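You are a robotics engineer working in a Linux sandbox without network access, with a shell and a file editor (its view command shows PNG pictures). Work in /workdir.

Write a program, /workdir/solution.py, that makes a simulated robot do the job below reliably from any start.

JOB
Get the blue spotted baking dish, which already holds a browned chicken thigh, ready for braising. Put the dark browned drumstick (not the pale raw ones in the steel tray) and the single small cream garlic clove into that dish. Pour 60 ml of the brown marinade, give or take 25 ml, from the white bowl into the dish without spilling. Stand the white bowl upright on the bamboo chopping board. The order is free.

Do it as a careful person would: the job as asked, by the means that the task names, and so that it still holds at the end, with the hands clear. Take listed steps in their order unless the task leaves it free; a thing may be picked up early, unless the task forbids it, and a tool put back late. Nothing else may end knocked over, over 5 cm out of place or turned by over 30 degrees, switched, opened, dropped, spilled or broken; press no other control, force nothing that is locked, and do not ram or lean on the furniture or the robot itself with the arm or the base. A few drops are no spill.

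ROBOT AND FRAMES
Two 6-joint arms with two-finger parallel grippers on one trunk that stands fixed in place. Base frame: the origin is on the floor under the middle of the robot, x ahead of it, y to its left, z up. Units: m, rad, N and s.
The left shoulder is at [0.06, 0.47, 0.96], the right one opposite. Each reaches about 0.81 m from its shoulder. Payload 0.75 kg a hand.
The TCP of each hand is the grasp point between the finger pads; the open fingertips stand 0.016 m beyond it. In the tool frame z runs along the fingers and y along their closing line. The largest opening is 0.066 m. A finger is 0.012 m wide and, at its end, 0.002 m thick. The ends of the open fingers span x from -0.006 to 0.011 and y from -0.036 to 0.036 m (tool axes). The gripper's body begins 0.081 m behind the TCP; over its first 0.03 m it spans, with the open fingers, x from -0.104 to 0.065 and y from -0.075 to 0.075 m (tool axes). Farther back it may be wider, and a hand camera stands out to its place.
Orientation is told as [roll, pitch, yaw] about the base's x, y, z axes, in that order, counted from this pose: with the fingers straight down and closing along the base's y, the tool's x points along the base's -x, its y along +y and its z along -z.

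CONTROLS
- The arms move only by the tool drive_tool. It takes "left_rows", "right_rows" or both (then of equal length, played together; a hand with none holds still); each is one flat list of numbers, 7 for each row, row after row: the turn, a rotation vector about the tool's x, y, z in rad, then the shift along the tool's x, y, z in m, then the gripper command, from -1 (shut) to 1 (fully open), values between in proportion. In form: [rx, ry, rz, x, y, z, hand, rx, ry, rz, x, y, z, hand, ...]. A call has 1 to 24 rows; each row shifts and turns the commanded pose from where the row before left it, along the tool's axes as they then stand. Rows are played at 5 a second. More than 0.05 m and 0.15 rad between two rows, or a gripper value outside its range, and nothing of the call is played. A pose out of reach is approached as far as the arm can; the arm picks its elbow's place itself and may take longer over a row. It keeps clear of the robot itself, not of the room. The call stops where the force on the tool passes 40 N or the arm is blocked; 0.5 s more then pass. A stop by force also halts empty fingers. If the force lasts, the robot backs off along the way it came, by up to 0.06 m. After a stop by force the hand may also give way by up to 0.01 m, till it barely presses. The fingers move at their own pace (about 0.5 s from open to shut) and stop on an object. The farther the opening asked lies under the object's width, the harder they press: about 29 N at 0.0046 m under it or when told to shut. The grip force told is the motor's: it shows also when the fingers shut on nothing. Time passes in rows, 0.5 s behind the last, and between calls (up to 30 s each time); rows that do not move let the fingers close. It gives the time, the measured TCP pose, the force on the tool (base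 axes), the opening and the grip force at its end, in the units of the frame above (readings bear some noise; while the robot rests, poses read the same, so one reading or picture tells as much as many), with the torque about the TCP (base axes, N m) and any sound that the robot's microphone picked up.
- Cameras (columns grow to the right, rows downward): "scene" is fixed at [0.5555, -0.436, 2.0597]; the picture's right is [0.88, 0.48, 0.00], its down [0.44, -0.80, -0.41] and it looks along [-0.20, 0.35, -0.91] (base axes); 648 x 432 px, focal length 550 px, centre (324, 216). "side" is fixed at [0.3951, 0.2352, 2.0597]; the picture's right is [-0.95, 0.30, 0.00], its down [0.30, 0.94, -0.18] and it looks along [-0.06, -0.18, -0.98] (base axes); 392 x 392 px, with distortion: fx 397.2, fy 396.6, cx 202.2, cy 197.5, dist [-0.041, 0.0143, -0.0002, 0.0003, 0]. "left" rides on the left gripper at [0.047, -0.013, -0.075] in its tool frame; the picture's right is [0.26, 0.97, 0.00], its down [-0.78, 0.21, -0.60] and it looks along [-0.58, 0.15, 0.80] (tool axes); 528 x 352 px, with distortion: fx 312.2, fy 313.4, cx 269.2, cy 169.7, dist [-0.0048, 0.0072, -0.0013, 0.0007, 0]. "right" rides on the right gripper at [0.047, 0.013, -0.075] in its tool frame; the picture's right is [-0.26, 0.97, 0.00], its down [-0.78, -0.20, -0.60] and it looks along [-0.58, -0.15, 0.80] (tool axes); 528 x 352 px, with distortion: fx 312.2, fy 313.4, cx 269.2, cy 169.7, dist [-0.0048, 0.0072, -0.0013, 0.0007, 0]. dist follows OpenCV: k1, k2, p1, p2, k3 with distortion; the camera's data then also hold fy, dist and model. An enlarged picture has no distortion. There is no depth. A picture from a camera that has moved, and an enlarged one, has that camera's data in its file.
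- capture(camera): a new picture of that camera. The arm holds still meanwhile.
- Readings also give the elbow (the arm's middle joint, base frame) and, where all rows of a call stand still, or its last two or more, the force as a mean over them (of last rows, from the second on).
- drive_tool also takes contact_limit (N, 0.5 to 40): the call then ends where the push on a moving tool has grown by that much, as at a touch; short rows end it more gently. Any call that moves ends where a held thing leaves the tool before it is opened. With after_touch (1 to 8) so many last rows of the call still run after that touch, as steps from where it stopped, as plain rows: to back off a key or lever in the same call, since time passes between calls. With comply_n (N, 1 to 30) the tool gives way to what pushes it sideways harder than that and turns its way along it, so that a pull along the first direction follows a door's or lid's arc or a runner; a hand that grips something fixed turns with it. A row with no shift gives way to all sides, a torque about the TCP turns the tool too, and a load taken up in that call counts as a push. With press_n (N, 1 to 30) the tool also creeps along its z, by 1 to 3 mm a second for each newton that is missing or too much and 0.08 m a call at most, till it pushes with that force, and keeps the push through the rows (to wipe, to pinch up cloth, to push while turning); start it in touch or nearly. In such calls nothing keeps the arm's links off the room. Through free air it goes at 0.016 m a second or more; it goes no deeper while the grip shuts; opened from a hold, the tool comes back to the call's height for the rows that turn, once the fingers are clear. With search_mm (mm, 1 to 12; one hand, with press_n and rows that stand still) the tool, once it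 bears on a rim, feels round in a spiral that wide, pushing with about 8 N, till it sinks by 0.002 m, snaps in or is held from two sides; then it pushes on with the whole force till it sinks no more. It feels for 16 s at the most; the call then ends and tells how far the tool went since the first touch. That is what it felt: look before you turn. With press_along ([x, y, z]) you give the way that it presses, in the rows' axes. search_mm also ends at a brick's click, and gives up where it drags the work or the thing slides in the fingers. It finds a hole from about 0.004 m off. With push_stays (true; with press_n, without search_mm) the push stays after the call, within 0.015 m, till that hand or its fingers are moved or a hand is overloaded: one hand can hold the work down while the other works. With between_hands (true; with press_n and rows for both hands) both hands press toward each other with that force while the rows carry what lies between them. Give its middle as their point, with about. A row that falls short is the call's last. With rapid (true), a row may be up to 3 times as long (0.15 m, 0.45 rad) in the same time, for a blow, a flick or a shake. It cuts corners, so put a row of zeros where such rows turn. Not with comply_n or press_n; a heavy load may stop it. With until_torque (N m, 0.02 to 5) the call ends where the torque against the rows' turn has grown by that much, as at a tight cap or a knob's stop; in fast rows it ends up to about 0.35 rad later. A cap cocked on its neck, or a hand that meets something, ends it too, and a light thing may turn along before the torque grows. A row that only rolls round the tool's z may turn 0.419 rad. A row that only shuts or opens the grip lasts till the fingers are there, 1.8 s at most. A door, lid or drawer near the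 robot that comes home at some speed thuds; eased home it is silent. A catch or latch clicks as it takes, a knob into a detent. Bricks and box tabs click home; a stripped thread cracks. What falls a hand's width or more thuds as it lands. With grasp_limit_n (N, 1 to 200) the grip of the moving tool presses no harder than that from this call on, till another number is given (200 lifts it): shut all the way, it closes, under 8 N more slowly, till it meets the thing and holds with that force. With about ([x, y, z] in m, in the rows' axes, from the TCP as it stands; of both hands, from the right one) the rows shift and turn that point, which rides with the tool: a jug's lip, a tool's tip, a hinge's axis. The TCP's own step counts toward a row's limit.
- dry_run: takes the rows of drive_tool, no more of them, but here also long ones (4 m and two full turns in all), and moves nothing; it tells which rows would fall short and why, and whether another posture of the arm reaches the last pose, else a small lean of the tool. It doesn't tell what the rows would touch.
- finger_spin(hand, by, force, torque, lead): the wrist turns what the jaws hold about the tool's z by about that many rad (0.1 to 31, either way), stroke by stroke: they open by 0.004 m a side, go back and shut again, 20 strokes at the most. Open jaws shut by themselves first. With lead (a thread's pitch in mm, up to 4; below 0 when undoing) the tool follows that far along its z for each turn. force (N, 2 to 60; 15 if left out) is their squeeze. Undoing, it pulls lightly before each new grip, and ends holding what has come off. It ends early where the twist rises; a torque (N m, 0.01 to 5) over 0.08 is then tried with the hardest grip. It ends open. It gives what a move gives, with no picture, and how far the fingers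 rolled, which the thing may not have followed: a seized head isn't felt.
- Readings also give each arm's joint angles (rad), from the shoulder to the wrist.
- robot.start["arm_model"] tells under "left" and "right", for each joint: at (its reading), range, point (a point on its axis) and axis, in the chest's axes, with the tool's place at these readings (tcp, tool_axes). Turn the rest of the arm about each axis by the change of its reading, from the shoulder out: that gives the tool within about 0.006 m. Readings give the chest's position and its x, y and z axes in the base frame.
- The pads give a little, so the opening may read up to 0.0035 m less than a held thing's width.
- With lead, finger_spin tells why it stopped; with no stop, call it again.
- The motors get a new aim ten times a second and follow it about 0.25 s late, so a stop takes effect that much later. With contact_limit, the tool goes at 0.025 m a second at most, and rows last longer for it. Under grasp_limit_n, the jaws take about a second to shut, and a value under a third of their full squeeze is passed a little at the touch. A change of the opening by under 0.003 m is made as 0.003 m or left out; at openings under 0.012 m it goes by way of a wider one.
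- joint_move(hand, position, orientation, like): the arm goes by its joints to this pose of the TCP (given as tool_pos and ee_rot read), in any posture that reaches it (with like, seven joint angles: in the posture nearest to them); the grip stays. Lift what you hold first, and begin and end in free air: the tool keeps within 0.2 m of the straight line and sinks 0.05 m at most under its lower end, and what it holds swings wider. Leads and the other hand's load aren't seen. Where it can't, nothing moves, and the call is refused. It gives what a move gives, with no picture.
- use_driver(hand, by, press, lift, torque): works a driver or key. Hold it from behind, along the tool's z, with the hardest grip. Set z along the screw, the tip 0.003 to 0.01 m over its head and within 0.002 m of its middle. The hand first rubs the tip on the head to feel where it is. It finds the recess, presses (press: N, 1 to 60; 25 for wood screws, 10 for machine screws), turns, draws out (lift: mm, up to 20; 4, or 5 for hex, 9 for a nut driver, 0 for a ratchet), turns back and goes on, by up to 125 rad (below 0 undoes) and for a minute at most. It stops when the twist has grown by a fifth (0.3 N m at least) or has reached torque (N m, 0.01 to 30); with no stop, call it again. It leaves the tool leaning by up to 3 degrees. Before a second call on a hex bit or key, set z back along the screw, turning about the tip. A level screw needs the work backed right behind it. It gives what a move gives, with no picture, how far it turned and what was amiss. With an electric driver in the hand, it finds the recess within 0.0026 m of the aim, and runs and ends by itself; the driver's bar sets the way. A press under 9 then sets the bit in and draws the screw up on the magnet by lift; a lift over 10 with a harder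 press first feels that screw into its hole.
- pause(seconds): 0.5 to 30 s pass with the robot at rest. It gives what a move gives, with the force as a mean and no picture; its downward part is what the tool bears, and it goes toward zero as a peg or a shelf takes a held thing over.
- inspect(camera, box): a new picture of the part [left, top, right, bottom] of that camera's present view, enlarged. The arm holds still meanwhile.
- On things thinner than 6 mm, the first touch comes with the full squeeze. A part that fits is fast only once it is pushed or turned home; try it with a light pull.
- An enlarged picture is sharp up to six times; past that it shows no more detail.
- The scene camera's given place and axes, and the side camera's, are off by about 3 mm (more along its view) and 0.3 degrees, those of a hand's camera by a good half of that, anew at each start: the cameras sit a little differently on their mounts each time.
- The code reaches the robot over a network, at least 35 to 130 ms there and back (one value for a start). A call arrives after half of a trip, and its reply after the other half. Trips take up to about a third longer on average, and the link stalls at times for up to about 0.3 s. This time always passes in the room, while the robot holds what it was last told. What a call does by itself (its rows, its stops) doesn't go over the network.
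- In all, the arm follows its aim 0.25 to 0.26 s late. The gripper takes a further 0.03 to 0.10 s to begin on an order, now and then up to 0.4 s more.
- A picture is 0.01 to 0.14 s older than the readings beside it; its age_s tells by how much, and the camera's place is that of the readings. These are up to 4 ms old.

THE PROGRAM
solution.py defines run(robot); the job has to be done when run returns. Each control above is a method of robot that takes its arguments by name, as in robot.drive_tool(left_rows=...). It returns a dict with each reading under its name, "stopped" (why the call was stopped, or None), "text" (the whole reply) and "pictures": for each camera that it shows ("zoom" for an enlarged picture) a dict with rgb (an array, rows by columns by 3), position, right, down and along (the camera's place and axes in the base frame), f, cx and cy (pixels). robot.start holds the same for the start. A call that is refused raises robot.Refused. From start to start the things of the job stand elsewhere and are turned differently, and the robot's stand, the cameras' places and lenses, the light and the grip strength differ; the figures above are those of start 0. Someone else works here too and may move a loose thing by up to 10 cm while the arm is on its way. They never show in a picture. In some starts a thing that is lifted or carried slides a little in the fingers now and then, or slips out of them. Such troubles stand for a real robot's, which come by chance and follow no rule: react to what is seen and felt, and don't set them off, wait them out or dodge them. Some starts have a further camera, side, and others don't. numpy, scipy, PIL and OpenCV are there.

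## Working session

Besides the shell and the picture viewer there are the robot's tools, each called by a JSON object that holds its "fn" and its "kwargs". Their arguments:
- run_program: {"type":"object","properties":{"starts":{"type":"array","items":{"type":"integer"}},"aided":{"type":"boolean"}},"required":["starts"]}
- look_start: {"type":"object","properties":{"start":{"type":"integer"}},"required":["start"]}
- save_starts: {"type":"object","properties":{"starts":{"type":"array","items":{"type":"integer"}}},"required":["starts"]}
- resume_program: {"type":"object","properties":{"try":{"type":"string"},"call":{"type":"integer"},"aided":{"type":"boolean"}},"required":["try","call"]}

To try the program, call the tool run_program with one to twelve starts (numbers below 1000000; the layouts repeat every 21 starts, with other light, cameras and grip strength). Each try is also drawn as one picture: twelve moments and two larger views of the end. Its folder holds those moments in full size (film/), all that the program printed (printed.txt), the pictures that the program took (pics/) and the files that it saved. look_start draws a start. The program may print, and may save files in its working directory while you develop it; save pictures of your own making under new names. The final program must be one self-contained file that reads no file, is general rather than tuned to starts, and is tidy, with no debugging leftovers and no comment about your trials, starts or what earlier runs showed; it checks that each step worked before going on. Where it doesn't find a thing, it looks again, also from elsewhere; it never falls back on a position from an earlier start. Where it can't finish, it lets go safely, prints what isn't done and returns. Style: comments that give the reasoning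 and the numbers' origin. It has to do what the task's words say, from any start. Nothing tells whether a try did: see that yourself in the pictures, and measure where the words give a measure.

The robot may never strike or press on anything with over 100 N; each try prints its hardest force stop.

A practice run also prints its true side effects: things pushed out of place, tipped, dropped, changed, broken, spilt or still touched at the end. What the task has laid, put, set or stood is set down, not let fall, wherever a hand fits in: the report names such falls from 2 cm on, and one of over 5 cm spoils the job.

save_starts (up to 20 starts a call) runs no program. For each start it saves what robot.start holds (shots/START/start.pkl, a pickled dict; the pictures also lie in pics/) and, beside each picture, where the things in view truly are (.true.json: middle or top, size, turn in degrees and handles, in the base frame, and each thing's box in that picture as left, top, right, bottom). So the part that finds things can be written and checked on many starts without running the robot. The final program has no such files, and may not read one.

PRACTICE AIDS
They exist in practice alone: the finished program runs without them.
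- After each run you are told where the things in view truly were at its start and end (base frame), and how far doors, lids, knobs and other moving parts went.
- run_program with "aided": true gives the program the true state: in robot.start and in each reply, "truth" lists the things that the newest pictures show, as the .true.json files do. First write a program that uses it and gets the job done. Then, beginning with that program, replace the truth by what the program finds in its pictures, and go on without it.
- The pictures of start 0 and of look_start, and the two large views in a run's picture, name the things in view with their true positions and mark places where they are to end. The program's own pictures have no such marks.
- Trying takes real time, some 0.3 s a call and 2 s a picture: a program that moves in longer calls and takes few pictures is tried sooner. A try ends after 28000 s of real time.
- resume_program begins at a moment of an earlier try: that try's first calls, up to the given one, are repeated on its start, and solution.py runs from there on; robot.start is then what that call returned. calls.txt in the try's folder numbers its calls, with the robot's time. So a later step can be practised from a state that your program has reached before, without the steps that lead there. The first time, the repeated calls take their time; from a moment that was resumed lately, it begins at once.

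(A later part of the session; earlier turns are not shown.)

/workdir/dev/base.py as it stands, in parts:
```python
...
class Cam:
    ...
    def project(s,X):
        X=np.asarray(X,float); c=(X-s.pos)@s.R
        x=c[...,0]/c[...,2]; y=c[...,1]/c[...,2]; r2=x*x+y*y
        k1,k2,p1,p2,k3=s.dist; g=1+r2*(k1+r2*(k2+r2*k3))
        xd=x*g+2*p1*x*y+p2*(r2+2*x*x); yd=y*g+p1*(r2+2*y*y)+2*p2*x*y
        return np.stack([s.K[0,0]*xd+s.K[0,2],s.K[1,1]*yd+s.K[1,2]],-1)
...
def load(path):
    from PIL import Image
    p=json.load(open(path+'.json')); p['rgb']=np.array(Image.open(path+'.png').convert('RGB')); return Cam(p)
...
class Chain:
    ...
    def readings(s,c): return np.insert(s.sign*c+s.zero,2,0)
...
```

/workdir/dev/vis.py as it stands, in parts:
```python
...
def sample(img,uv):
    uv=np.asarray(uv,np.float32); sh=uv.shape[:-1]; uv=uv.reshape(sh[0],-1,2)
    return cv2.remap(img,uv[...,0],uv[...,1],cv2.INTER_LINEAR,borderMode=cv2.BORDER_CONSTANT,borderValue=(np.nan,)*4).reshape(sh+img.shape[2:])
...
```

View /workdir/start0/pics/000_scene.png

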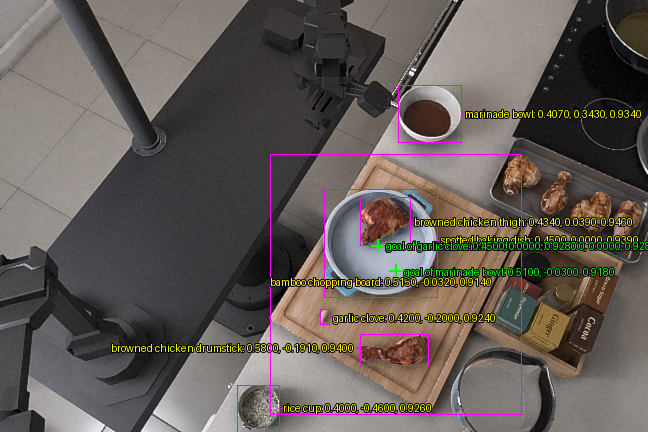

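View /workdir/start0/pics/000_side.png

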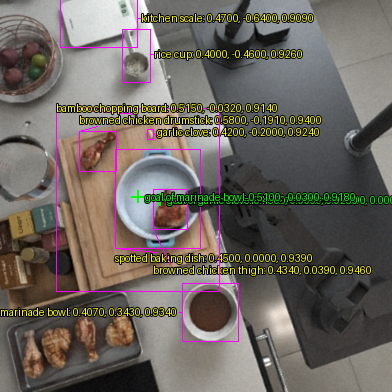

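```bash
cd /workdir; ls shots/3 shots/3/pics; python3 - <<'E'
import json,glob,pickle
import numpy as np
for s in range(21):
    T={}
    for f in glob.glob(f'shots/{s}/pics/*.true.json'):
        d=json.load(open(f))
        d=d if isinstance(d,list) else d.get('things',d)
        for t in d: T[t['name']]=t
    if s==0:
        for k,t in T.items(): print(k,t.get('centre'),t.get('size'),t.get('yaw'))
    st=pickle.load(open(f'shots/{s}/start.pkl','rb'))
    def g(n): 
        k=[k for k in T if n in k]
        return np.round(T[k[0]]['centre'][:2],3) if k else None
    print(s,g('baking dish'),g('marinade bowl'),g('browned drum'),g('garlic clove'),np.round(st['left_tool_pos'],2),np.round(st['right_tool_pos'],2),st['chest position'])
E
```

```text
shots/3:
pics
start.pkl

shots/3/pics:
000_left.json
000_left.png
000_left.true.json
000_right.json
000_right.png
000_right.true.json
000_scene.json
000_scene.png
000_scene.true.json
000_side.json
000_side.png
000_side.true.json
browned chicken drumstick [0.58, -0.191, 0.94] [0.101, 0.123, 0.044] -90.0
spotted baking dish [0.45, 0.0, 0.939] [0.284, 0.244, 0.041] -105.0
garlic clove [0.42, -0.2, 0.924] [0.033, 0.014, 0.013] -90.0
marinade bowl [0.407, 0.343, 0.934] [0.15, 0.148, 0.068] 171.0
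chopping board None [0.4, 0.3] -90.0
kitchen scale tare button [0.384, -0.695, 0.919] None None
browned chicken thigh [0.434, 0.039, 0.946] [0.117, 0.105, 0.043] -90.0
mug [0.43, -0.96, 0.947] [0.116, 0.078, 0.095] -150.0
kitchen scale [0.47, -0.64, 0.909] [0.17, 0.22, 0.018] -90.0
rice cup [0.4, -0.46, 0.926] [0.165, 0.078, 0.052] -90.0
bamboo chopping board [0.515, -0.032, 0.914] [0.46, 0.372, 0.029] -92.0
0 [0.45 0.  ] [0.407 0.343] None [ 0.42 -0.2 ] [0.27 0.1  1.16] [ 0.25 -0.66  1.16] [0.0, 0.0, 0.9601]
1 [0.45 0.  ] [0.446 0.365] None [ 0.42 -0.2 ] [0.3  0.47 1.16] [ 0.25 -0.66  1.16] [-0.0001, 0.0002, 0.9602]
2 [0.4 0. ] [0.392 0.309] None [ 0.37 -0.2 ] [0.28 0.08 1.16] [ 0.26 -0.12  1.16] [-0.0001, -0.0, 0.9601]
3 [ 0.45 -0.05] [0.5   0.363] None [ 0.42 -0.25] [0.27 0.1  1.16] [ 0.24 -0.67  1.16] [-0.0001, 0.0, 0.9602]
4 [ 0.45 -0.1 ] [0.492 0.265] None [ 0.42 -0.3 ] [0.3  0.47 1.19] [ 0.27 -0.22  1.19] [-0.0003, -0.0, 0.9601]
5 [0.4 0. ] [0.366 0.344] None [ 0.37 -0.2 ] [0.28 0.09 1.16] [ 0.26 -0.13  1.16] [0.0001, -0.0001, 0.9599]
6 [ 0.4 -0.1] [0.455 0.277] None [ 0.37 -0.3 ] [0.3  0.47 1.16] [ 0.29 -0.21  1.16] [-0.0, 0.0001, 0.9599]
7 [0.4 0. ] [0.445 0.349] None [ 0.37 -0.2 ] [0.26 0.12 1.16] [ 0.27 -0.1   1.16] [0.0002, 0.0, 0.9601]
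8 [ 0.4 -0.1] [0.373 0.33 ] None [ 0.37 -0.3 ] [0.3  0.47 1.16] [ 0.29 -0.2   1.16] [0.0001, 0.0, 0.9601]
9 [0.4 0. ] [0.458 0.39 ] None [ 0.37 -0.2 ] [0.27 0.12 1.16] [ 0.28 -0.09  1.16] [0.0002, 0.0002, 0.9598]
10 [ 0.4 -0.1] [0.419 0.292] None [ 0.37 -0.3 ] [0.3  0.47 1.16] [ 0.27 -0.23  1.16] [-0.0002, -0.0, 0.9601]
11 [ 0.45 -0.05] [0.404 0.346] None [ 0.42 -0.25] [0.3  0.47 1.16] [ 0.24 -0.67  1.16] [0.0, -0.0001, 0.96]
12 [ 0.45 -0.05] [0.456 0.375] None [ 0.42 -0.25] [0.28 0.09 1.16] [ 0.31 -0.18  1.16] [0.0001, 0.0001, 0.9599]
13 [ 0.4 -0.1] [0.373 0.232] None [ 0.37 -0.3 ] [0.3  0.47 1.16] [ 0.28 -0.22  1.16] [-0.0, 0.0, 0.9599]
14 [ 0.45 -0.05] [0.486 0.337] None [ 0.42 -0.25] [0.3  0.47 1.16] [ 0.24 -0.67  1.16] [0.0, -0.0002, 0.96]
15 [0.45 0.  ] [0.414 0.412] None [ 0.42 -0.2 ] [0.27 0.11 1.16] [ 0.26 -0.65  1.16] [-0.0, 0.0001, 0.96]
16 [ 0.45 -0.05] [0.445 0.303] None [ 0.42 -0.25] [0.3  0.47 1.16] [ 0.29 -0.2   1.16] [-0.0001, -0.0001, 0.96]
17 [ 0.45 -0.05] [0.402 0.325] None [ 0.42 -0.25] [0.27 0.1  1.16] [ 0.31 -0.18  1.16] [0.0001, -0.0, 0.96]
18 [ 0.4  -0.05] [0.393 0.362] None [ 0.37 -0.25] [0.3  0.47 1.16] [ 0.25 -0.14  1.16] [0.0001, -0.0001, 0.9599]
19 [ 0.4  -0.05] [0.427 0.307] None [ 0.37 -0.25] [0.28 0.09 1.16] [ 0.31 -0.18  1.16] [-0.0001, -0.0, 0.9601]
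20 [0.4 0. ] [0.354 0.308] None [ 0.37 -0.2 ] [0.26 0.13 1.16] [ 0.27 -0.11  1.16] [-0.0001, -0.0, 0.96]
```

```bash
cd /workdir; ls runs/008_start4/pics | head -30; cat runs/008_start4/pics/003_left.json; echo; cat runs/008_start4/pics/004_*.json; echo; ls runs/006_start10/pics runs/005_start3/pics | head -80; cat runs/008_start4/calls.txt | head -20; cat dev/mont.py
```

```text
000_left.json
000_left.png
000_right.json
000_right.png
000_scene.json
000_scene.png
000_side.json
000_side.png
001_zoom.json
001_zoom.png
002_zoom.json
002_zoom.png
004_left.json
004_left.png
005_zoom.json
005_zoom.png
007_left.json
007_left.png
008_zoom.json
008_zoom.png
019_zoom.json
019_zoom.png
020_zoom.json
020_zoom.png
025_zoom.json
025_zoom.png
026_zoom.json
026_zoom.png
033_zoom.json
033_zoom.png

{"position": [0.4687, 0.2661, 1.2439], "right": [-0.7449, -0.6672, 0.0088], "down": [-0.6563, 0.7301, -0.1907], "along": [0.1208, -0.1477, -0.9816], "f": 312.2, "cx": 269.2, "cy": 169.7, "fy": 313.4, "dist": [-0.0048, 0.0072, -0.0013, 0.0007, 0], "model": "radial", "age_s": 0.026}
runs/005_start3/pics:
000_left.json
000_left.png
000_right.json
000_right.png
000_scene.json
000_scene.png
000_side.json
000_side.png
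003_side.json
003_side.png
004_zoom.json
004_zoom.png
005_zoom.json
005_zoom.png
006_zoom.json
006_zoom.png
007_zoom.json
007_zoom.png
008_zoom.json
008_zoom.png
011_right.json
011_right.png
013_right.json
013_right.png
015_right.json
015_right.png
017_right.json
017_right.png
020_right.json
020_right.png
022_right.json
022_right.png
026_left.json
026_left.png

runs/006_start10/pics:
000_left.json
000_left.png
000_right.json
000_right.png
000_scene.json
000_scene.png
000_side.json
000_side.png
001_zoom.json
001_zoom.png
002_zoom.json
002_zoom.png
006_left.json
006_left.png
011_left.json
011_left.png
013_left.json
013_left.png
014_zoom.json
014_zoom.png
015_zoom.json
015_zoom.png
018_left.json
018_left.png
019_zoom.json
019_zoom.png
020_zoom.json
020_zoom.png
023_left.json
023_left.png
024_zoom.json
024_zoom.png
025_zoom.json
025_zoom.png
031_zoom.json
031_zoom.png
032_zoom.json
032_zoom.png
035_zoom.json
035_zoom.png
036_zoom.json
036_zoom.png
038_zoom.json
1 0.1 s inspect
2 0.1 s inspect
3 2.5 s joint_move
4 2.6 s capture
5 2.6 s inspect
6 4.7 s joint_move
7 4.7 s capture
8 4.8 s inspect
9 6.7 s joint_move
10 7.7 s drive_tool
11 8.4 s drive_tool
12 9.2 s drive_tool
13 10.7 s drive_tool
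14 11.4 s drive_tool
15 12.3 s drive_tool
16 13.9 s drive_tool
17 13.9 s inspect
18 14.0 s inspect
19 17.8 s drive_tool
20 18.5 s drive_tool
import sys, numpy as np, cv2
from PIL import Image
# usage: mont.py out cols scale files...
out,cols,scale=sys.argv[1],int(sys.argv[2]),float(sys.argv[3])
fs=sys.argv[4:]
ims=[]
for f in fs:
    im=np.array(Image.open(f).convert('RGB'))
    im=cv2.resize(im,None,fx=scale,fy=scale,interpolation=cv2.INTER_AREA if scale<1 else cv2.INTER_CUBIC)
    cv2.putText(im,f.split('/')[-1][:-4],(3,14),0,0.45,(255,255,0),1)
    ims.append(im)
rows=[]
for r in range(0,len(ims),cols):
    g=ims[r:r+cols];H=max(i.shape[0] for i in g)
    rows.append(np.hstack([np.pad(i,((0,H-i.shape[0]),(0,0),(0,0))) for i in g]))
W=max(r.shape[1] for r in rows)
Image.fromarray(np.vstack([np.pad(r,((0,0),(0,W-r.shape[1]),(0,0))) for r in rows])).save(out)cat: runs/008_start4/pics/003_left.json: No such file or directory
```

```bash
cd /workdir; cat runs/008_start4/pics/005_zoom.json; echo; python3 dev/mont.py dev/m0.png 3 0.9 runs/005_start3/pics/01[1357]_right.png runs/005_start3/pics/02[02]_right.png
```

```text
{"position": [0.4688, 0.2661, 1.2439], "right": [-0.7444, -0.6677, 0.0092], "down": [-0.6567, 0.7295, -0.1913], "along": [0.121, -0.1484, -0.9815], "f": 443.0, "cx": 295.7, "cy": 118.1, "age_s": 0.043}
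```

View /workdir/dev/m0.png

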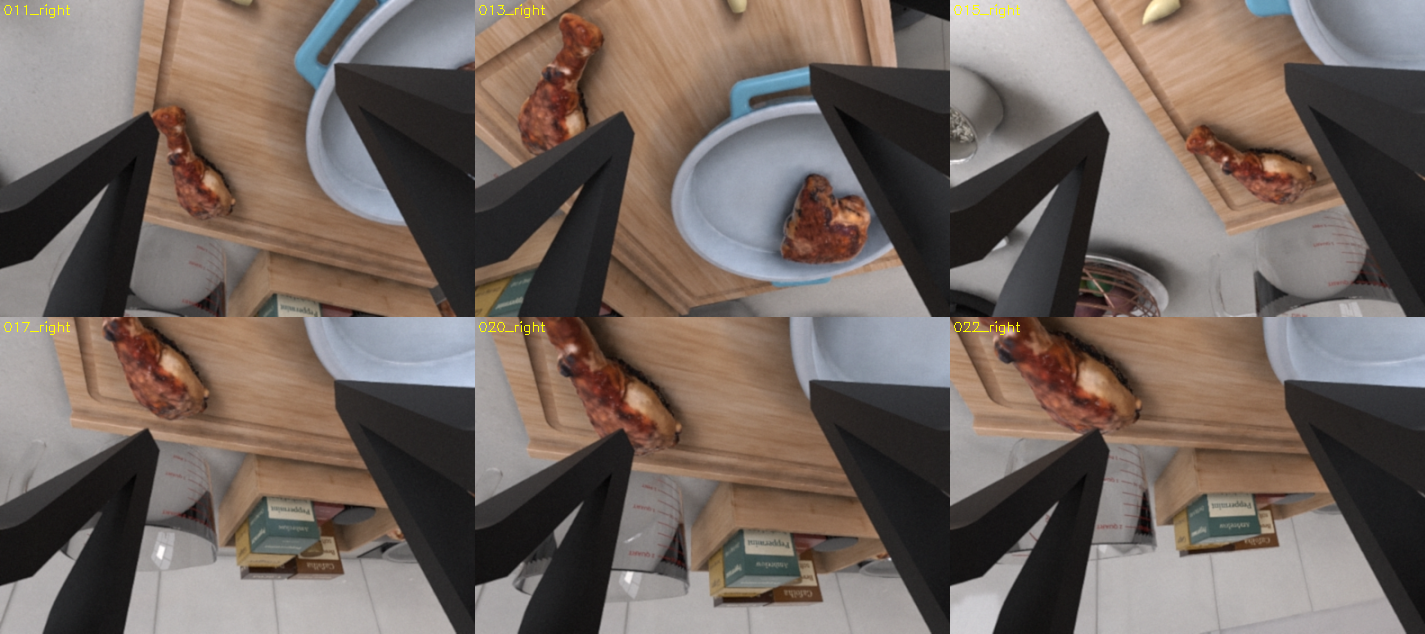

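```bash
cd /workdir; cat > dev/t4.py <<'E'
import sys; sys.path.insert(0,'dev')
from vis import *
def disc(r): return cv2.getStructuringElement(cv2.MORPH_ELLIPSE,(2*r+1,2*r+1))
out=[]
for f in ['011','013','015','017']:
    c=load(f'runs/005_start3/pics/{f}_right'); t=np.arange(-.13,.13,.001)
    best=None
    ctr=np.array([.57,-.24]); X=np.stack(np.meshgrid(t+ctr[0],t+ctr[1],indexing='ij'),-1); X=np.dstack([X,np.full(X.shape[:2],.94)])
    I=sample(cv2.GaussianBlur(c.rgb.astype(np.float32),(0,0),1.),c.project(X)); L=np.log(I+4)
    red=L[...,0]-L[...,1]; warm=L[...,1]-L[...,2]; g=L[...,1]
    wood=(red>.12)&(red<.3)&(warm>.12); w=np.median(L[wood],0); print(w,w[0]-w[1],w[1]-w[2])
    v=lambda a,lo,hi:np.dstack([np.clip((np.nan_to_num(a)-lo)/(hi-lo),0,1)*255]*3)
    m=(red>w[0]-w[1]+.09)
    out.append(np.vstack([np.nan_to_num(I),v(red,.1,.5),v(warm,.1,.4),v(m*1.,0,1)]))
cv2.imwrite('dev/m0.png',np.hstack(out).astype(np.uint8)[...,::-1])
E
python3 dev/t4.py
```

```text
[5.0425 4.8091 4.5944] 0.23344421 0.21468735
[5.0584 4.8291 4.6169] 0.22936201 0.21220922
[5.1633 4.9343 4.717 ] 0.22893763 0.21735144
[5.0905 4.8516 4.6394] 0.2388916 0.21228123
```

View /workdir/dev/m0.png

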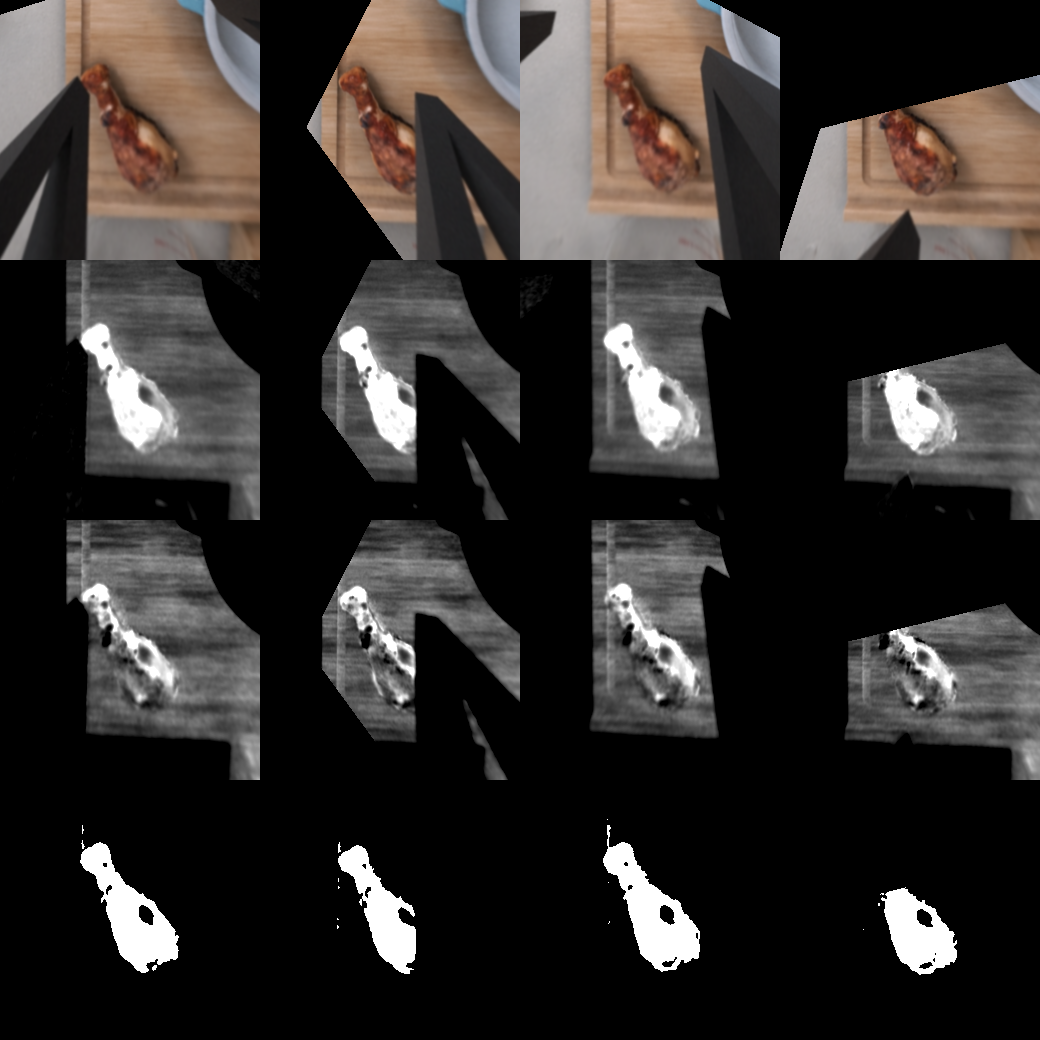

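```bash
mkdir -p /workdir/dev/parts; cd /workdir/dev/parts
cat > 1_head.py <<'E'
"""Gets the baking dish ready for braising.

The right hand sets the drumstick and the garlic clove down in the dish. The
left hand pinches the bowl's rim, pours, and stands the bowl on the board.
While one hand works, the camera of the other one watches it.

The hands truly lie some degrees off their readings. The rims of the dish and
the bowl are level circles of known size and height, so each sight of one
tells where the camera really is; joint offsets are fitted to all these sights.

Lengths are in m, angles in rad, volumes in ml. A pose is a 4 x 4 matrix.
"""
from collections import namedtuple

import cv2
import numpy as np
from scipy import ndimage
from scipy.optimize import least_squares
from scipy.spatial.transform import Rotation

# Sizes of the things and heights over the floor, as measured on them.
COUNTER_Z = 0.900
BOARD_Z = 0.918
BOARD_HALF = np.array([0.230, 0.186])
DISH_FLOOR_Z = 0.925
DISH_INSIDE = 0.106                  # radius halfway up the wall
DISH_HANDLES = 0.142                 # radius that the handles reach
MEAT_TOP_Z = 0.968                   # top of a piece of chicken in the dish
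BOWL_HEIGHT = 0.068
BOWL_FOOT = 0.034                    # radius
BOWL_OUTSIDE = 0.0745                # the bowl is part of a hollow sphere
BOWL_INSIDE = 0.0703
BOWL_CENTRE = 0.0035                 # the sphere's centre over the rim
BOWL_BOTTOM = 0.0644                 # the flat inner bottom under that centre

# A rim is a ring of that radius with a rounded edge; rim_z is its crest at rest.
Vessel = namedtuple("Vessel", "name radius edge rim_z")
DISH = Vessel("dish", 0.1175, 0.004, 0.959)
BOWL = Vessel("bowl", 0.0727, 0.0017, COUNTER_Z + BOWL_HEIGHT)

# half_height: of the middle over the support; area: seen from above, in m^2;
# widths: what the gripper can read when it holds the thing across.
Food = namedtuple("Food", "name half_height area widths")
DRUMSTICK = Food("drumstick", 0.022, 42e-4, (0.025, 0.060))
GARLIC = Food("garlic clove", 0.0065, 3.6e-4, (0.005, 0.022))

POUR_ML = 60.0
POUR_TOLERANCE = 25.0

# The gripper, from its data sheet: corners of its body, then the fingertips.
FULL_OPENING = 0.066
FINGERTIP = 0.016
HAND = np.array([[x, y, z] for x in (-0.104, 0.065) for y in (-0.075, 0.075)
                 for z in (-0.081, -0.130)]
                + [[0.0, y, FINGERTIP] for y in (-0.036, 0.036)])
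# Boxes and a jug beside the board reach 1.03; a joint move may sink by 0.05.
TRAVEL_Z = 1.085

UP = np.array([0.0, 0.0, 1.0])
FINGERS_DOWN = np.diag([-1.0, 1.0, -1.0])


class Trouble(Exception):
    """A step did not work out."""


# ---------------------------------------------------------------- geometry

def unit(v):
    return np.asarray(v, float) / np.linalg.norm(v, axis=-1, keepdims=True)


def turn(vector):
    return cv2.Rodrigues(np.asarray(vector, float))[0]


def turn_vector(rotation):
    return Rotation.from_matrix(rotation).as_rotvec()


def about_y(angle):
    return turn([0, angle, 0])


def about_z(angle):
    return turn([0, 0, angle])


def angle_between(a, b):
    return np.arctan2(np.linalg.norm(np.cross(a, b)), np.dot(a, b))


def align(a, b):
    """The smallest rotation that takes direction a to direction b."""
    axis = np.cross(a, b)
    return turn(axis / (np.linalg.norm(axis) + 1e-12) * angle_between(a, b))


def heading(azimuth, elevation=0.0):
    return about_z(azimuth) @ [np.cos(elevation), 0, np.sin(elevation)]


def azimuth_of(v):
    return np.arctan2(v[1], v[0])


def at_height(point, z):
    return np.array([point[0], point[1], z])


def apart(a, b):
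    """Horizontal distance; a may be an array of points."""
    return np.linalg.norm(np.asarray(a)[..., :2] - np.asarray(b)[:2], axis=-1)


def circle(normal=UP, count=72):
    """Unit vectors all round a normal."""
    a = np.arange(count) * 2 * np.pi / count
    return np.stack([np.cos(a), np.sin(a), 0 * a], -1) @ align(UP, normal).T


def pose_of(rotation, position):
    pose = np.eye(4)
    pose[:3, :3], pose[:3, 3] = rotation, position
    return pose


def apply(pose, points):
    return np.asarray(points) @ pose[:3, :3].T + pose[:3, 3]


def shifted(pose, by):
    return pose_of(pose[:3, :3], pose[:3, 3] + by)


def turned(pose, rotation, pivot):
    return pose_of(rotation, pivot - rotation @ pivot) @ pose


def step_between(a, b):
    """Turn and shift from pose a to pose b, along a's axes."""
    step = np.linalg.inv(a) @ b
    return turn_vector(step[:3, :3]), step[:3, 3]


# ---------------------------------------------------------------- pictures

def camera_pose(data):
    u, _, v = np.linalg.svd(np.array([data["right"], data["down"], data["along"]]).T)
    return pose_of(u @ v, data["position"])


def sample(image, pixels):
    """The image at a 2-d array of pixel positions; NaN outside it."""
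    pixels = np.nan_to_num(pixels, nan=-9).astype(np.float32)
    return cv2.remap(image, pixels[..., 0], pixels[..., 1], cv2.INTER_LINEAR,
                     borderValue=(np.nan,) * 4)


class Picture:
    """A picture and its camera. A hand camera's pose follows the arm's fitted offsets."""

    def __init__(self, data, arm=None):
        self.rgb = cv2.GaussianBlur(np.asarray(data["rgb"], np.float32), (0, 0), 0.8)
        self.focal = np.array([data["f"], data.get("fy", data["f"])])
        self.centre = np.array([data["cx"], data["cy"]])
        self.distortion = data.get("dist", [0] * 5)
        self.told = camera_pose(data)
        self.arm = arm
        if arm:
            self.angles = arm.posture_for(self.told @ np.linalg.inv(arm.mount))

    @property
    def pose(self):
        if not self.arm:
            return self.told
        return self.arm.pose_at(self.angles + self.arm.offsets) @ self.arm.mount

    @property
    def eye(self):
        return self.pose[:3, 3]

    def project(self, points):
        """Pixels of base-frame points; NaN for those far outside the field of view."""
        local = apply(np.linalg.inv(self.pose), points)
        depth = np.where(local[..., 2] > 0.5 * np.linalg.norm(local, axis=-1), local[..., 2], np.nan)
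        x, y = local[..., 0] / depth, local[..., 1] / depth
        k1, k2, p1, p2, k3 = self.distortion
        r2 = x * x + y * y
        gain = 1 + r2 * (k1 + r2 * (k2 + r2 * k3))
        bent = [x * gain + 2 * p1 * x * y + p2 * (r2 + 2 * x * x),
                y * gain + 2 * p2 * x * y + p1 * (r2 + 2 * y * y)]
        return np.stack(bent, -1) * self.focal + self.centre


class TopView:
    """A picture redrawn as a map of the level plane through centre.

    Colours are logarithms of channel ratios, which shade and exposure leave alone:
    red = log(R/G) is 0.22 on the board, 0.45 on browned meat and -0.07 on the dish;
    warm = log(G/B) is 0.22 on the board, 0.3 on garlic and -0.08 on the dish.
    """

    def __init__(self, picture, centre, half, cell):
        ticks = np.arange(-round(half / cell), round(half / cell) + 1) * cell
        self.cell = cell
        self.points = centre + np.stack(np.meshgrid(ticks, ticks, [0.0], indexing="ij"), -1)[:, :, 0]
        log = np.log(sample(picture.rgb, picture.project(self.points)) + 4)
        self.light = log[..., 1]
        self.red = log[..., 0] - log[..., 1]
        self.warm = log[..., 1] - log[..., 2]
        # The robot's own fingers are dark and colourless.
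        self.seen = (self.light > 4.2) | (self.red > 0.12)
        self.wood = (self.red > 0.12) & (self.red < 0.33) & (self.warm > 0.11) & (self.light > 4.2)

    def disc(self, outer, inner=-1.0):
        ticks = np.arange(-round(outer / self.cell), round(outer / self.cell) + 1) * self.cell
        radius = np.hypot(*np.meshgrid(ticks, ticks))
        return ((radius <= outer + self.cell / 4) & (radius > inner)).astype(np.uint8)

    def mean(self, values, outer, inner=-1.0):
        """Mean over a disc or ring round each cell; what isn't seen counts as 0."""
        kernel = self.disc(outer, inner).astype(np.float32)
        values = np.where(self.seen, values, 0).astype(np.float32)
        return cv2.filter2D(values, -1, kernel / kernel.sum(), borderType=cv2.BORDER_CONSTANT)

    def tidy(self, mask, thinnest, gaps):
        """The mask without thin lines, narrow gaps and holes."""
        mask = cv2.morphologyEx(mask.astype(np.uint8), cv2.MORPH_OPEN, self.disc(thinnest / 2))
        return ndimage.binary_fill_holes(cv2.morphologyEx(mask, cv2.MORPH_CLOSE, self.disc(gaps / 2)))

    def lookup(self, values, points):
        """A map's values at base-frame points; 0 off the map."""
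        index = (points[..., :2] - self.points[0, 0, :2]) / self.cell
        return ndimage.map_coordinates(values, np.moveaxis(index, -1, 0), order=1)
E
cat > 2_vision.py <<'E'


# ---------------------------------------------------------------- dish, bowl and board

def rim_guesses(picture, vessel, centre, half, count=3):
    """The likeliest places of a vessel's rim within half of centre."""
    view = TopView(picture, centre, half + 0.15, 0.005)
    if vessel is DISH:
        # Bluish inside the rim, and less so all round it.
        blue = np.clip(-(view.red + view.warm), -0.2, 0.12)
        score = view.mean(blue, 0.12, 0.085) - view.mean(blue, 0.155, 0.125)
    else:
        # Brown in the middle of a light, colourless ring.
        white = (np.abs(view.red) < 0.12) & (view.light > 4.5)
        brown = (view.red > 0.15) & (view.light < 4.7)
        score = view.mean(brown, 0.045) * view.mean(white, 0.08, 0.06) ** 2
    guesses = []
    for _ in range(count):
        guesses.append(view.points[np.unravel_index(score.argmax(), score.shape)])
        score[apart(view.points, guesses[-1]) < 0.04] = -1
    return guesses


def rim_outline(vessel, eye, centre, normal):
    """Points of a vessel's outline, and at each the way from its white to the darker side."""
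    radial = circle(normal, 120)
    core = centre + vessel.radius * radial - vessel.edge * normal
    sight = unit(core - eye)
    outward = unit(np.cross(np.cross(normal, radial), sight)) * np.sign(sight @ normal)[:, None]
    if vessel is DISH:
        return core + vessel.edge * outward, outward
    # The bowl's near rim blends into its outer wall, so there the inner edge
    # is taken, and the sphere's own outline below it.
    outward[(sight * (radial - 0.08 * normal)).sum(1) < 0] *= -1
    middle = centre + BOWL_CENTRE * normal
    sine = BOWL_OUTSIDE / np.linalg.norm(middle - eye)
    grazing = circle(unit(middle - eye), 120) * np.sqrt(1 - sine ** 2) - unit(middle - eye) * sine
    wall = middle + BOWL_OUTSIDE * grazing
    below = (centre - wall) @ normal
    shown = (below > 0.003) & (below < 0.04)
    return (np.vstack([core + vessel.edge * outward, wall[shown]]),
            np.vstack([outward, grazing[shown]]))


def edge_offsets(image, pixels, across, reach):
    """Where the image darkens most along each pixel's direction, and by how much."""
    steps = np.arange(-reach - 1, reach + 1.01, 0.5)
    profile = sample(image, pixels[:, None] + steps[:, None] * across[:, None])
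    profile[profile < np.percentile(np.nan_to_num(profile), 90) - 2.0] = np.nan
    drop = np.nan_to_num(profile[:, :-4] - profile[:, 4:])
    # An edge counts only if its lighter side can be the white of the vessel.
    drop[profile[:, :-4] < np.percentile(np.nan_to_num(profile), 90) - 0.9] = 0
    steps = steps[2:-2]
    merit = np.sqrt(np.maximum(drop, 0)) * np.exp(-0.5 * (steps / reach) ** 2)
    best = np.clip(merit.argmax(1), 1, len(steps) - 2)
    before, peak, after = (drop[np.arange(len(drop)), best + k] for k in (-1, 0, 1))
    between = np.clip((before - after) / (2 * (before - 2 * peak + after) - 1e-9), -1, 1)
    return steps[best] + 0.5 * between, peak


Rim = namedtuple("Rim", "centre normal quality")


def fit_rim(picture, vessel, centre, normal=UP):
    """Pulls a rim's pose onto the picture's edges; quality is the share of outline that fits."""
    whiteness = np.log(picture.rgb.min(-1) + 25)
    guessed = normal
    # The guess holds weakly: 0.03 m and 0.1 rad.
    prior = np.diag(np.array([0.03] * 3 + [0.1] * 2) ** -2.0)
    for reach in (0.014, 0.010, 0.007, 0.004, 0.0025, 0.0015, 0.0015):
        points, outward = rim_outline(vessel, picture.eye, centre, normal)
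        pixels = picture.project(points)
        across = picture.project(points + 1e-3 * outward) - pixels
        if not np.isfinite(across).all():
            return Rim(centre, normal, 0.0)
        scale = np.median(np.linalg.norm(across, axis=1)) * 1e3
        across, reach = unit(across), max(3.0, reach * scale)
        offsets, contrast = edge_offsets(whiteness, pixels, across, reach)
        axes = align(UP, normal).T[:2]
        moves = list(np.eye(3)) + [np.cross(axis, points - centre) for axis in axes]
        jacobian = np.stack([((picture.project(points + 1e-5 * move) - pixels) * across).sum(1) / 1e-5
                             for move in moves], -1)
        drift = np.r_[0, 0, 0, axes @ np.cross(guessed, normal)]
        noise, change = max(0.5, reach / 6), np.zeros(5)
        for lenience in np.maximum(1, 3 - 0.4 * np.arange(12)):
            misfit = (jacobian @ change - offsets) / (noise * lenience)
            weight = np.clip(contrast / 0.08, 0, 1) / (2 * noise * (1 + misfit ** 2)) ** 2
            change = np.linalg.solve(jacobian.T @ (jacobian * weight[:, None]) + prior,
                                     jacobian.T @ (weight * offsets) - prior @ drift)
        centre, normal = centre + change[:3], turn(change[3:] @ axes) @ normal
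    fits = (np.abs(jacobian @ change - offsets) < max(1.0, 0.0006 * scale)) & (contrast > 0.03)
    return Rim(centre, normal, fits.mean())


def find_rim(picture, vessel, centre, normal=UP, half=0.15):
    """The vessel's rim at or within half of centre, or None.

    A true rim fits along half of its outline or more, a chance one along a third.
    """
    def merit(rim):
        likely = abs(rim.centre[2] - centre[2]) < 0.04 and angle_between(rim.normal, normal) < 0.35
        return rim.quality * likely

    best = fit_rim(picture, vessel, centre, normal)
    if merit(best) < 0.6:
        others = [fit_rim(picture, vessel, guess, normal)
                  for guess in rim_guesses(picture, vessel, centre, half)]
        best = max([best] + others, key=merit)
    return best if merit(best) > 0.42 else None


def fit_board(pictures, dish):
    """The board's pose (x along its length): the rectangle with wood inside and none outside."""
    views = [TopView(picture, at_height(dish, BOARD_Z), 0.45, 0.003) for picture in pictures]
    view = views[0]
    votes = sum(np.where(v.wood, 1.0, -1.0) * (v.seen & (v.red < 0.33)) for v in views)
    votes = np.clip(votes, -1, 1) * (apart(view.points, dish) > DISH_HANDLES)
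    along = np.linspace(-1, 1, 31)[:, None]
    border = np.vstack([np.hstack([along, 0 * along + side])[:, ::order]
                        for side in (-1, 1) for order in (1, -1)])

    def best_of(middle, yaws, shifts, band):
        smooth = ndimage.gaussian_filter(votes, band / 2 / view.cell)
        middles = middle + np.stack(np.meshgrid(shifts, shifts), -1).reshape(-1, 1, 2)
        options = []
        for yaw in yaws:
            inside, outside = (view.lookup(smooth, middles + (border * (BOARD_HALF + grow))
                                           @ about_z(yaw)[:2, :2].T).mean(1) for grow in (-band, band))
            score = inside - outside
            options.append((score.max(), yaw, middles[score.argmax(), 0]))
        return max(options, key=lambda option: option[0])

    _, yaw, middle = best_of(dish[:2], np.arange(0, np.pi, 0.08), np.arange(-0.14, 0.141, 0.014), 0.02)
    score, yaw, middle = best_of(middle, yaw + np.arange(-0.06, 0.061, 0.01),
                                 np.arange(-0.02, 0.021, 0.002), 0.006)
    # An outline seen all round would score 2.
    return pose_of(about_z(yaw), at_height(middle, BOARD_Z)) if score > 0.45 else None


def board_margin(board, points):
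    """How far points lie inside the board's short edges and inside its long edges."""
    return BOARD_HALF - np.abs(apply(np.linalg.inv(board), points)[..., :2])


# ---------------------------------------------------------------- food

# grasp: where the TCP takes it; axis: its length, level; outline: points of its edge.
Piece = namedtuple("Piece", "grasp axis outline")


def meat_mask(view):
    """Browned meat is redder than the board by 0.1 or more, whatever the colour cast."""
    board = np.median(view.red[view.wood]) if view.wood.sum() > 200 else 0.22
    return view.tidy(view.red > board + 0.1, 0.006, 0.010)


def garlic_mask(view):
    """Garlic is yellower than the board, the counter and the dish, which are all near 0."""
    yellow = np.where(view.seen & (view.warm > 0.08), view.warm - view.red, 0)
    usual = np.median((view.warm - view.red)[view.seen]) if view.seen.any() else 0
    return view.tidy((yellow > usual + 0.085) & (view.light > 4.2), 0.005, 0.004)


def find_pieces(picture, food, centre, half):
    """All blobs of a food's colour and size round centre, at centre's height."""
    view = TopView(picture, centre, half, 0.001 if half < 0.2 else 0.0015)
    labels, count = ndimage.label((meat_mask if food is DRUMSTICK else garlic_mask)(view))
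    areas = np.bincount(labels.ravel()) * view.cell ** 2
    # A slanted look smears a lump out over the plane.
    smear = 1 / max(0.4, unit(picture.eye - centre)[2])
    pieces = []
    for label in range(1, count + 1):
        if not 0.45 * food.area < areas[label] < 1.7 * food.area * smear:
            continue
        blob = labels == label
        points = view.points[blob]
        middle = points.mean(0)
        spread, axes = np.linalg.eigh(np.cov(points[:, :2].T))
        axis = np.r_[axes[:, 1], 0]
        if food is DRUMSTICK:
            # The raw ones in the tray are lighter than the board, the browned one is darker.
            around = cv2.dilate(blob.astype(np.uint8), view.disc(0.012)).astype(bool) & ~blob & view.seen
            if spread[1] < 1.8 * spread[0] or not around.any() or \
                    np.median(view.light[blob]) > np.median(view.light[around]) - 0.15:
                continue
            # Between the thickest place and the centroid the sides run parallel.
            thickness = ndimage.distance_transform_edt(blob)
            thickest = view.points[thickness > 0.85 * thickness.max()].mean(0)
            middle = thickest + axis * (axis @ (middle - thickest)) / 2
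        edge = view.points[blob & ~ndimage.binary_erosion(blob)]
        pieces.append(Piece(middle, axis, edge[::max(1, len(edge) // 60)]))
    return pieces


def room_in_dish(picture, dish):
    """A top view of the dish and each cell's distance to the wall or the nearest meat."""
    view = TopView(picture, at_height(dish, (DISH_FLOOR_Z + MEAT_TOP_Z) / 2), 0.13, 0.002)
    inside = apart(view.points, dish) < DISH_INSIDE
    meat = view.tidy(inside & (view.red > 0.15) & (view.red > view.warm - 0.05), 0.005, 0.010)
    free = inside & ~meat
    room = (ndimage.distance_transform_edt(free) - ndimage.distance_transform_edt(~free)) * view.cell
    return view, room - 0.1, meat


# ---------------------------------------------------------------- marinade

def held_volume(depth, tilt):
    """What the bowl holds up to a level that lies depth under its sphere's centre."""
    def cap(below):
        height = max(BOWL_INSIDE - below, 0.0)
        return np.pi * height ** 2 * (BOWL_INSIDE - height / 3) * 1e6

    # The flat bottom takes a small cap away, as far as the liquid covers it.
    wet, flat = np.arccos(np.minimum(np.array([depth, BOWL_BOTTOM]) / BOWL_INSIDE, 1))
    return max(cap(depth) - cap(BOWL_BOTTOM) * np.clip(0.5 + (wet - tilt) / (2 * flat), 0, 1), 0.0)


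def lip_depth(tilt):
    """How far the lip's crest lies under the sphere's centre."""
    return BOWL.radius * np.sin(tilt) + (BOWL_CENTRE + BOWL.edge) * np.cos(tilt) - BOWL.edge


def brimming_tilt(volume):
    """The tilt at which that volume stands level with the lip."""
    tilts = np.arange(0, 1.25, 0.005)
    return tilts[np.argmin([abs(held_volume(lip_depth(tilt), tilt) - volume) for tilt in tilts])]


def measure_volume(picture, rim):
    """The marinade's volume, from where its edge lies on the inner sphere; None if unclear."""
    middle = rim.centre + BOWL_CENTRE * rim.normal
    depths = np.arange(0.020, 0.0685, 0.00025)
    around = circle(count=90)
    wall = (middle + np.sqrt(BOWL_INSIDE ** 2 - depths ** 2)[:, None] * around[:, None]
            - depths[:, None] * UP)
    # The wall is seen only through the opening, and not close to the rim.
    sight = wall - picture.eye
    reach = ((rim.centre - picture.eye) @ rim.normal) / (sight @ rim.normal)
    through = np.linalg.norm(picture.eye + sight * reach[..., None] - rim.centre, axis=-1)
    shown = (reach < 1) & (through < BOWL_INSIDE - 0.003)
    colours = sample(picture.rgb, picture.project(wall))
    colours[~shown] = np.nan
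    white = np.percentile(np.nan_to_num(colours[shown]), 92, axis=0) + 1
    red, green = colours[..., 0] / white[0], colours[..., 1] / white[1]
    brown = (red > 1.1 * green) & (green < 0.55)
    # From the white wall down, the edge is the sharpest drop with brown all the way below it.
    drop = np.nan_to_num(green[:, :-8] - green[:, 8:]) * brown[:, 8:]
    pale_above = np.cumsum(~brown & shown, 1) + np.cumsum(brown[:, ::-1], 1)[:, ::-1]
    near = np.abs(np.arange(drop.shape[1]) + 4 - pale_above.argmax(1)[:, None]) < 10
    drop *= near
    clear = drop.max(1) > 0.1
    if clear.sum() < 20:
        return None
    weight = np.maximum(drop - 0.5 * drop.max(1, keepdims=True), 0)[clear]
    edge = (weight * depths[4:-4]).sum(1) / weight.sum(1)
    # The camera's small errors show as a slope of the level: allow it about 1 mm across.
    level = least_squares(lambda x: np.r_[x[0] + around[clear, :2] @ x[1:] - edge, x[1:]] * 1e3,
                          [np.median(edge), 0, 0], loss="soft_l1", f_scale=0.5, x_scale=1e-3).x[0]
    return held_volume(level, angle_between(rim.normal, UP))
E
cat > /workdir/dev/t5.py <<'E'
import sys,json,glob,pickle,time
exec(open('/workdir/dev/parts/1_head.py').read()+open('/workdir/dev/parts/2_vision.py').read())
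np.set_printoptions(precision=4,suppress=True,linewidth=160)
bad=0
for s in range(40):
    st=pickle.load(open(f'/workdir/shots/{s}/start.pkl','rb')); T={}
    for f in glob.glob(f'/workdir/shots/{s}/pics/*.true.json'):
        d=json.load(open(f)); d=d if isinstance(d,list) else d.get('things',d)
        for t in d: T[t['name']]=t
    line=f'{s:2d}'
    for cam in('scene','side'):
        p=Picture(st['pictures'][cam])
        for v,n in((DISH,'spotted baking dish'),(BOWL,'marinade bowl')):
            t0=time.time()
            g=rim_guesses(p,v,np.array([.5,0,v.rim_z]),.6); e=[int(apart(x,T[n]['centre'])*1e3) for x in g]
            k=int(np.argmin(e)); line+=f' | {cam} {v.name} #{k} {e[k]:3d}'
        for fd,n in((DRUMSTICK,'browned chicken drumstick'),(GARLIC,'garlic clove')):
            P=find_pieces(p,fd,np.array([.5,-.05,BOARD_Z+fd.half_height]),.35); e=sorted(int(apart(x.grasp,T[n]['centre'])*1e3) for x in P)
            line+=f' {fd.name[0]}{e}'
    print(line)
E
cd /workdir; python3 dev/t5.py 2>&1 | cut -c1-200
```

```text
 0 | scene dish #0   5 | scene bowl #0  18 d[21, 313] g[5, 386] | side dish #0   0 | side bowl #0   8 d[22] g[0, 484]
 1 | scene dish #1   7 | scene bowl #0  17 d[29, 404] g[315] | side dish #0   5 | side bowl #0  14 d[24, 296] g[6]
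 2 | scene dish #0  15 | scene bowl #2 258 d[29, 292, 432] g[7, 457, 494, 604] | side dish #0   7 | side bowl #0  15 d[17, 288, 427, 507] g[3, 392, 535]
 3 | scene dish #1  14 | scene bowl #2 296 d[31, 288, 457] g[10] | side dish #0   7 | side bowl #0  18 d[17, 297, 524] g[6]
 4 | scene dish #0  20 | scene bowl #0 364 d[21, 286] g[5, 411] | side dish #0   0 | side bowl #0  15 d[25, 294] g[2]
 5 | scene dish #1  11 | scene bowl #1  14 d[18, 223, 232, 387] g[] | side dish #0   7 | side bowl #0  14 d[19, 291, 405] g[4]
 6 | scene dish #1  21 | scene bowl #2  30 d[42, 227, 275] g[268] | side dish #0   0 | side bowl #0   7 d[21, 275] g[4, 344, 523]
 7 | scene dish #0   5 | scene bowl #2 291 d[15, 309, 454] g[7, 479, 481, 590] | side dish #0   5 | side bowl #0  10 d[19, 287] g[3, 355]
 8 | scene dish #0   7 | scene bowl #0 410 d[24, 292, 510, 570] g[6] | side dish #0   4 | side bowl #0  25 d[16, 289, 512, 610] g[3]
 9 | scene dish #2   7 | scene bowl #0  22 d[29] g[299, 414] | side dish #0   0 | side bowl #0  10 d[20, 416] g[2]
10 | scene dish #1   5 | scene bowl #2 328 d[18, 315, 447] g[6, 447] | side dish #0   7 | side bowl #0  13 d[21, 280] g[4]
11 | scene dish #1  18 | scene bowl #2  17 d[18, 268] g[331, 398, 419] | side dish #0   5 | side bowl #0  17 d[21, 300, 525, 556] g[5]
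12 | scene dish #1  18 | scene bowl #2  27 d[42, 236] g[290, 420] | side dish #0   5 | side bowl #0   5 d[21, 529, 548] g[5, 348]
13 | scene dish #0  69 | scene bowl #0  45 d[55, 288, 556] g[274, 417] | side dish #0   4 | side bowl #0  18 d[19] g[2, 331]
14 | scene dish #1  11 | scene bowl #1  31 d[566] g[] | side dish #0   0 | side bowl #0  13 d[20, 282, 525] g[1]
15 | scene dish #0   5 | scene bowl #1 671 d[16, 273, 464] g[9] | side dish #0   0 | side bowl #0   7 d[20] g[3]
16 | scene dish #2  18 | scene bowl #0 348 d[23, 288, 460] g[4] | side dish #0   7 | side bowl #0   5 d[26, 283, 532] g[7, 477]
17 | scene dish #1  15 | scene bowl #2 324 d[27, 294, 451] g[7, 432, 463, 574] | side dish #0   0 | side bowl #0  17 d[20, 286, 524] g[2, 351]
18 | scene dish #0  14 | scene bowl #2 352 d[11, 317, 464] g[13, 502, 597, 618] | side dish #0   5 | side bowl #0  13 d[21, 531] g[1]
19 | scene dish #0  11 | scene bowl #2 308 d[15, 299, 455] g[1, 436, 462, 482, 515] | side dish #0   0 | side bowl #0  10 d[22, 526, 544] g[3, 374]
20 | scene dish #0  10 | scene bowl #1 272 d[18, 295, 351] g[2] | side dish #0   5 | side bowl #0   3 d[22, 287] g[5]
21 | scene dish #1   5 | scene bowl #0  25 d[30, 264] g[334, 339] | side dish #0   5 | side bowl #0  19 d[15] g[4]
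22 | scene dish #1   5 | scene bowl #0  20 d[22] g[302, 363, 390] | side dish #0   5 | side bowl #0  10 d[19] g[3, 337]
23 | scene dish #0   7 | scene bowl #1 234 d[17, 298, 355, 417] g[7] | side dish #0   0 | side bowl #0   9 d[18, 280, 401] g[2]
24 | scene dish #0   0 | scene bowl #1 231 d[16, 489, 500] g[10] | side dish #0   0 | side bowl #0   8 d[22, 286, 524] g[2]
25 | scene dish #1   7 | scene bowl #1   5 d[23, 230, 549] g[268, 302, 388] | side dish #0   5 | side bowl #0   5 d[22] g[7]
26 | scene dish #1   7 | scene bowl #0  33 d[43, 238] g[1, 281, 289, 368, 417] | side dish #0   5 | side bowl #0  19 d[18, 302] g[1, 492]
27 | scene dish #0  20 | scene bowl #1 231 d[18, 289, 459, 513] g[1] | side dish #0   0 | side bowl #0  13 d[18, 276] g[2]
28 | scene dish #1   5 | scene bowl #0  21 d[24, 234, 251] g[291, 295] | side dish #0   5 | side bowl #0  10 d[21, 296] g[6, 363]
29 | scene dish #1   7 | scene bowl #1  13 d[17, 262, 309, 532, 550] g[308, 433] | side dish #0   5 | side bowl #0   8 d[18, 526] g[4]
30 | scene dish #1  26 | scene bowl #1 352 d[14, 321] g[20, 401] | side dish #0   5 | side bowl #0  15 d[24, 291] g[4, 356]
31 | scene dish #0  15 | scene bowl #0 384 d[13, 293, 496, 563] g[1, 426, 432, 481, 506] | side dish #0   7 | side bowl #0  14 d[20, 300, 595] g[5]
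32 | scene dish #1   5 | scene bowl #0  26 d[35, 247, 287] g[312, 327, 508] | side dish #0   5 | side bowl #0  16 d[15, 300, 519] g[4, 372]
33 | scene dish #0  11 | scene bowl #2 375 d[15, 297, 466, 498] g[1, 433] | side dish #0   0 | side bowl #0  20 d[22, 289, 522] g[2]
34 | scene dish #0   0 | scene bowl #1 263 d[19, 352, 481, 489] g[6] | side dish #0   5 | side bowl #0  12 d[21, 290] g[6, 351]
35 | scene dish #0   5 | scene bowl #0 367 d[19, 305, 479] g[2, 519, 567] | side dish #0   5 | side bowl #0   6 d[26, 285] g[4, 407]
36 | scene dish #1  11 | scene bowl #0  21 d[22, 271] g[317] | side dish #0   7 | side bowl #0  12 d[21, 312] g[7, 514]
37 | scene dish #1   0 | scene bowl #0  25 d[24, 283, 301, 552] g[8, 261] | side dish #0   0 | side bowl #0   9 d[20, 526, 549] g[1]
38 | scene dish #1   7 | scene bowl #0  28 d[35, 255] g[13, 309] | side dish #0   7 | side bowl #0  10 d[16, 279, 528] g[6, 342, 596]
39 | scene dish #0   7 | scene bowl #2 289 d[17, 306, 466] g[6, 436, 457, 519, 557] | side dish #0   0 | side bowl #0  13 d[21, 526] g[1, 333, 334]
```

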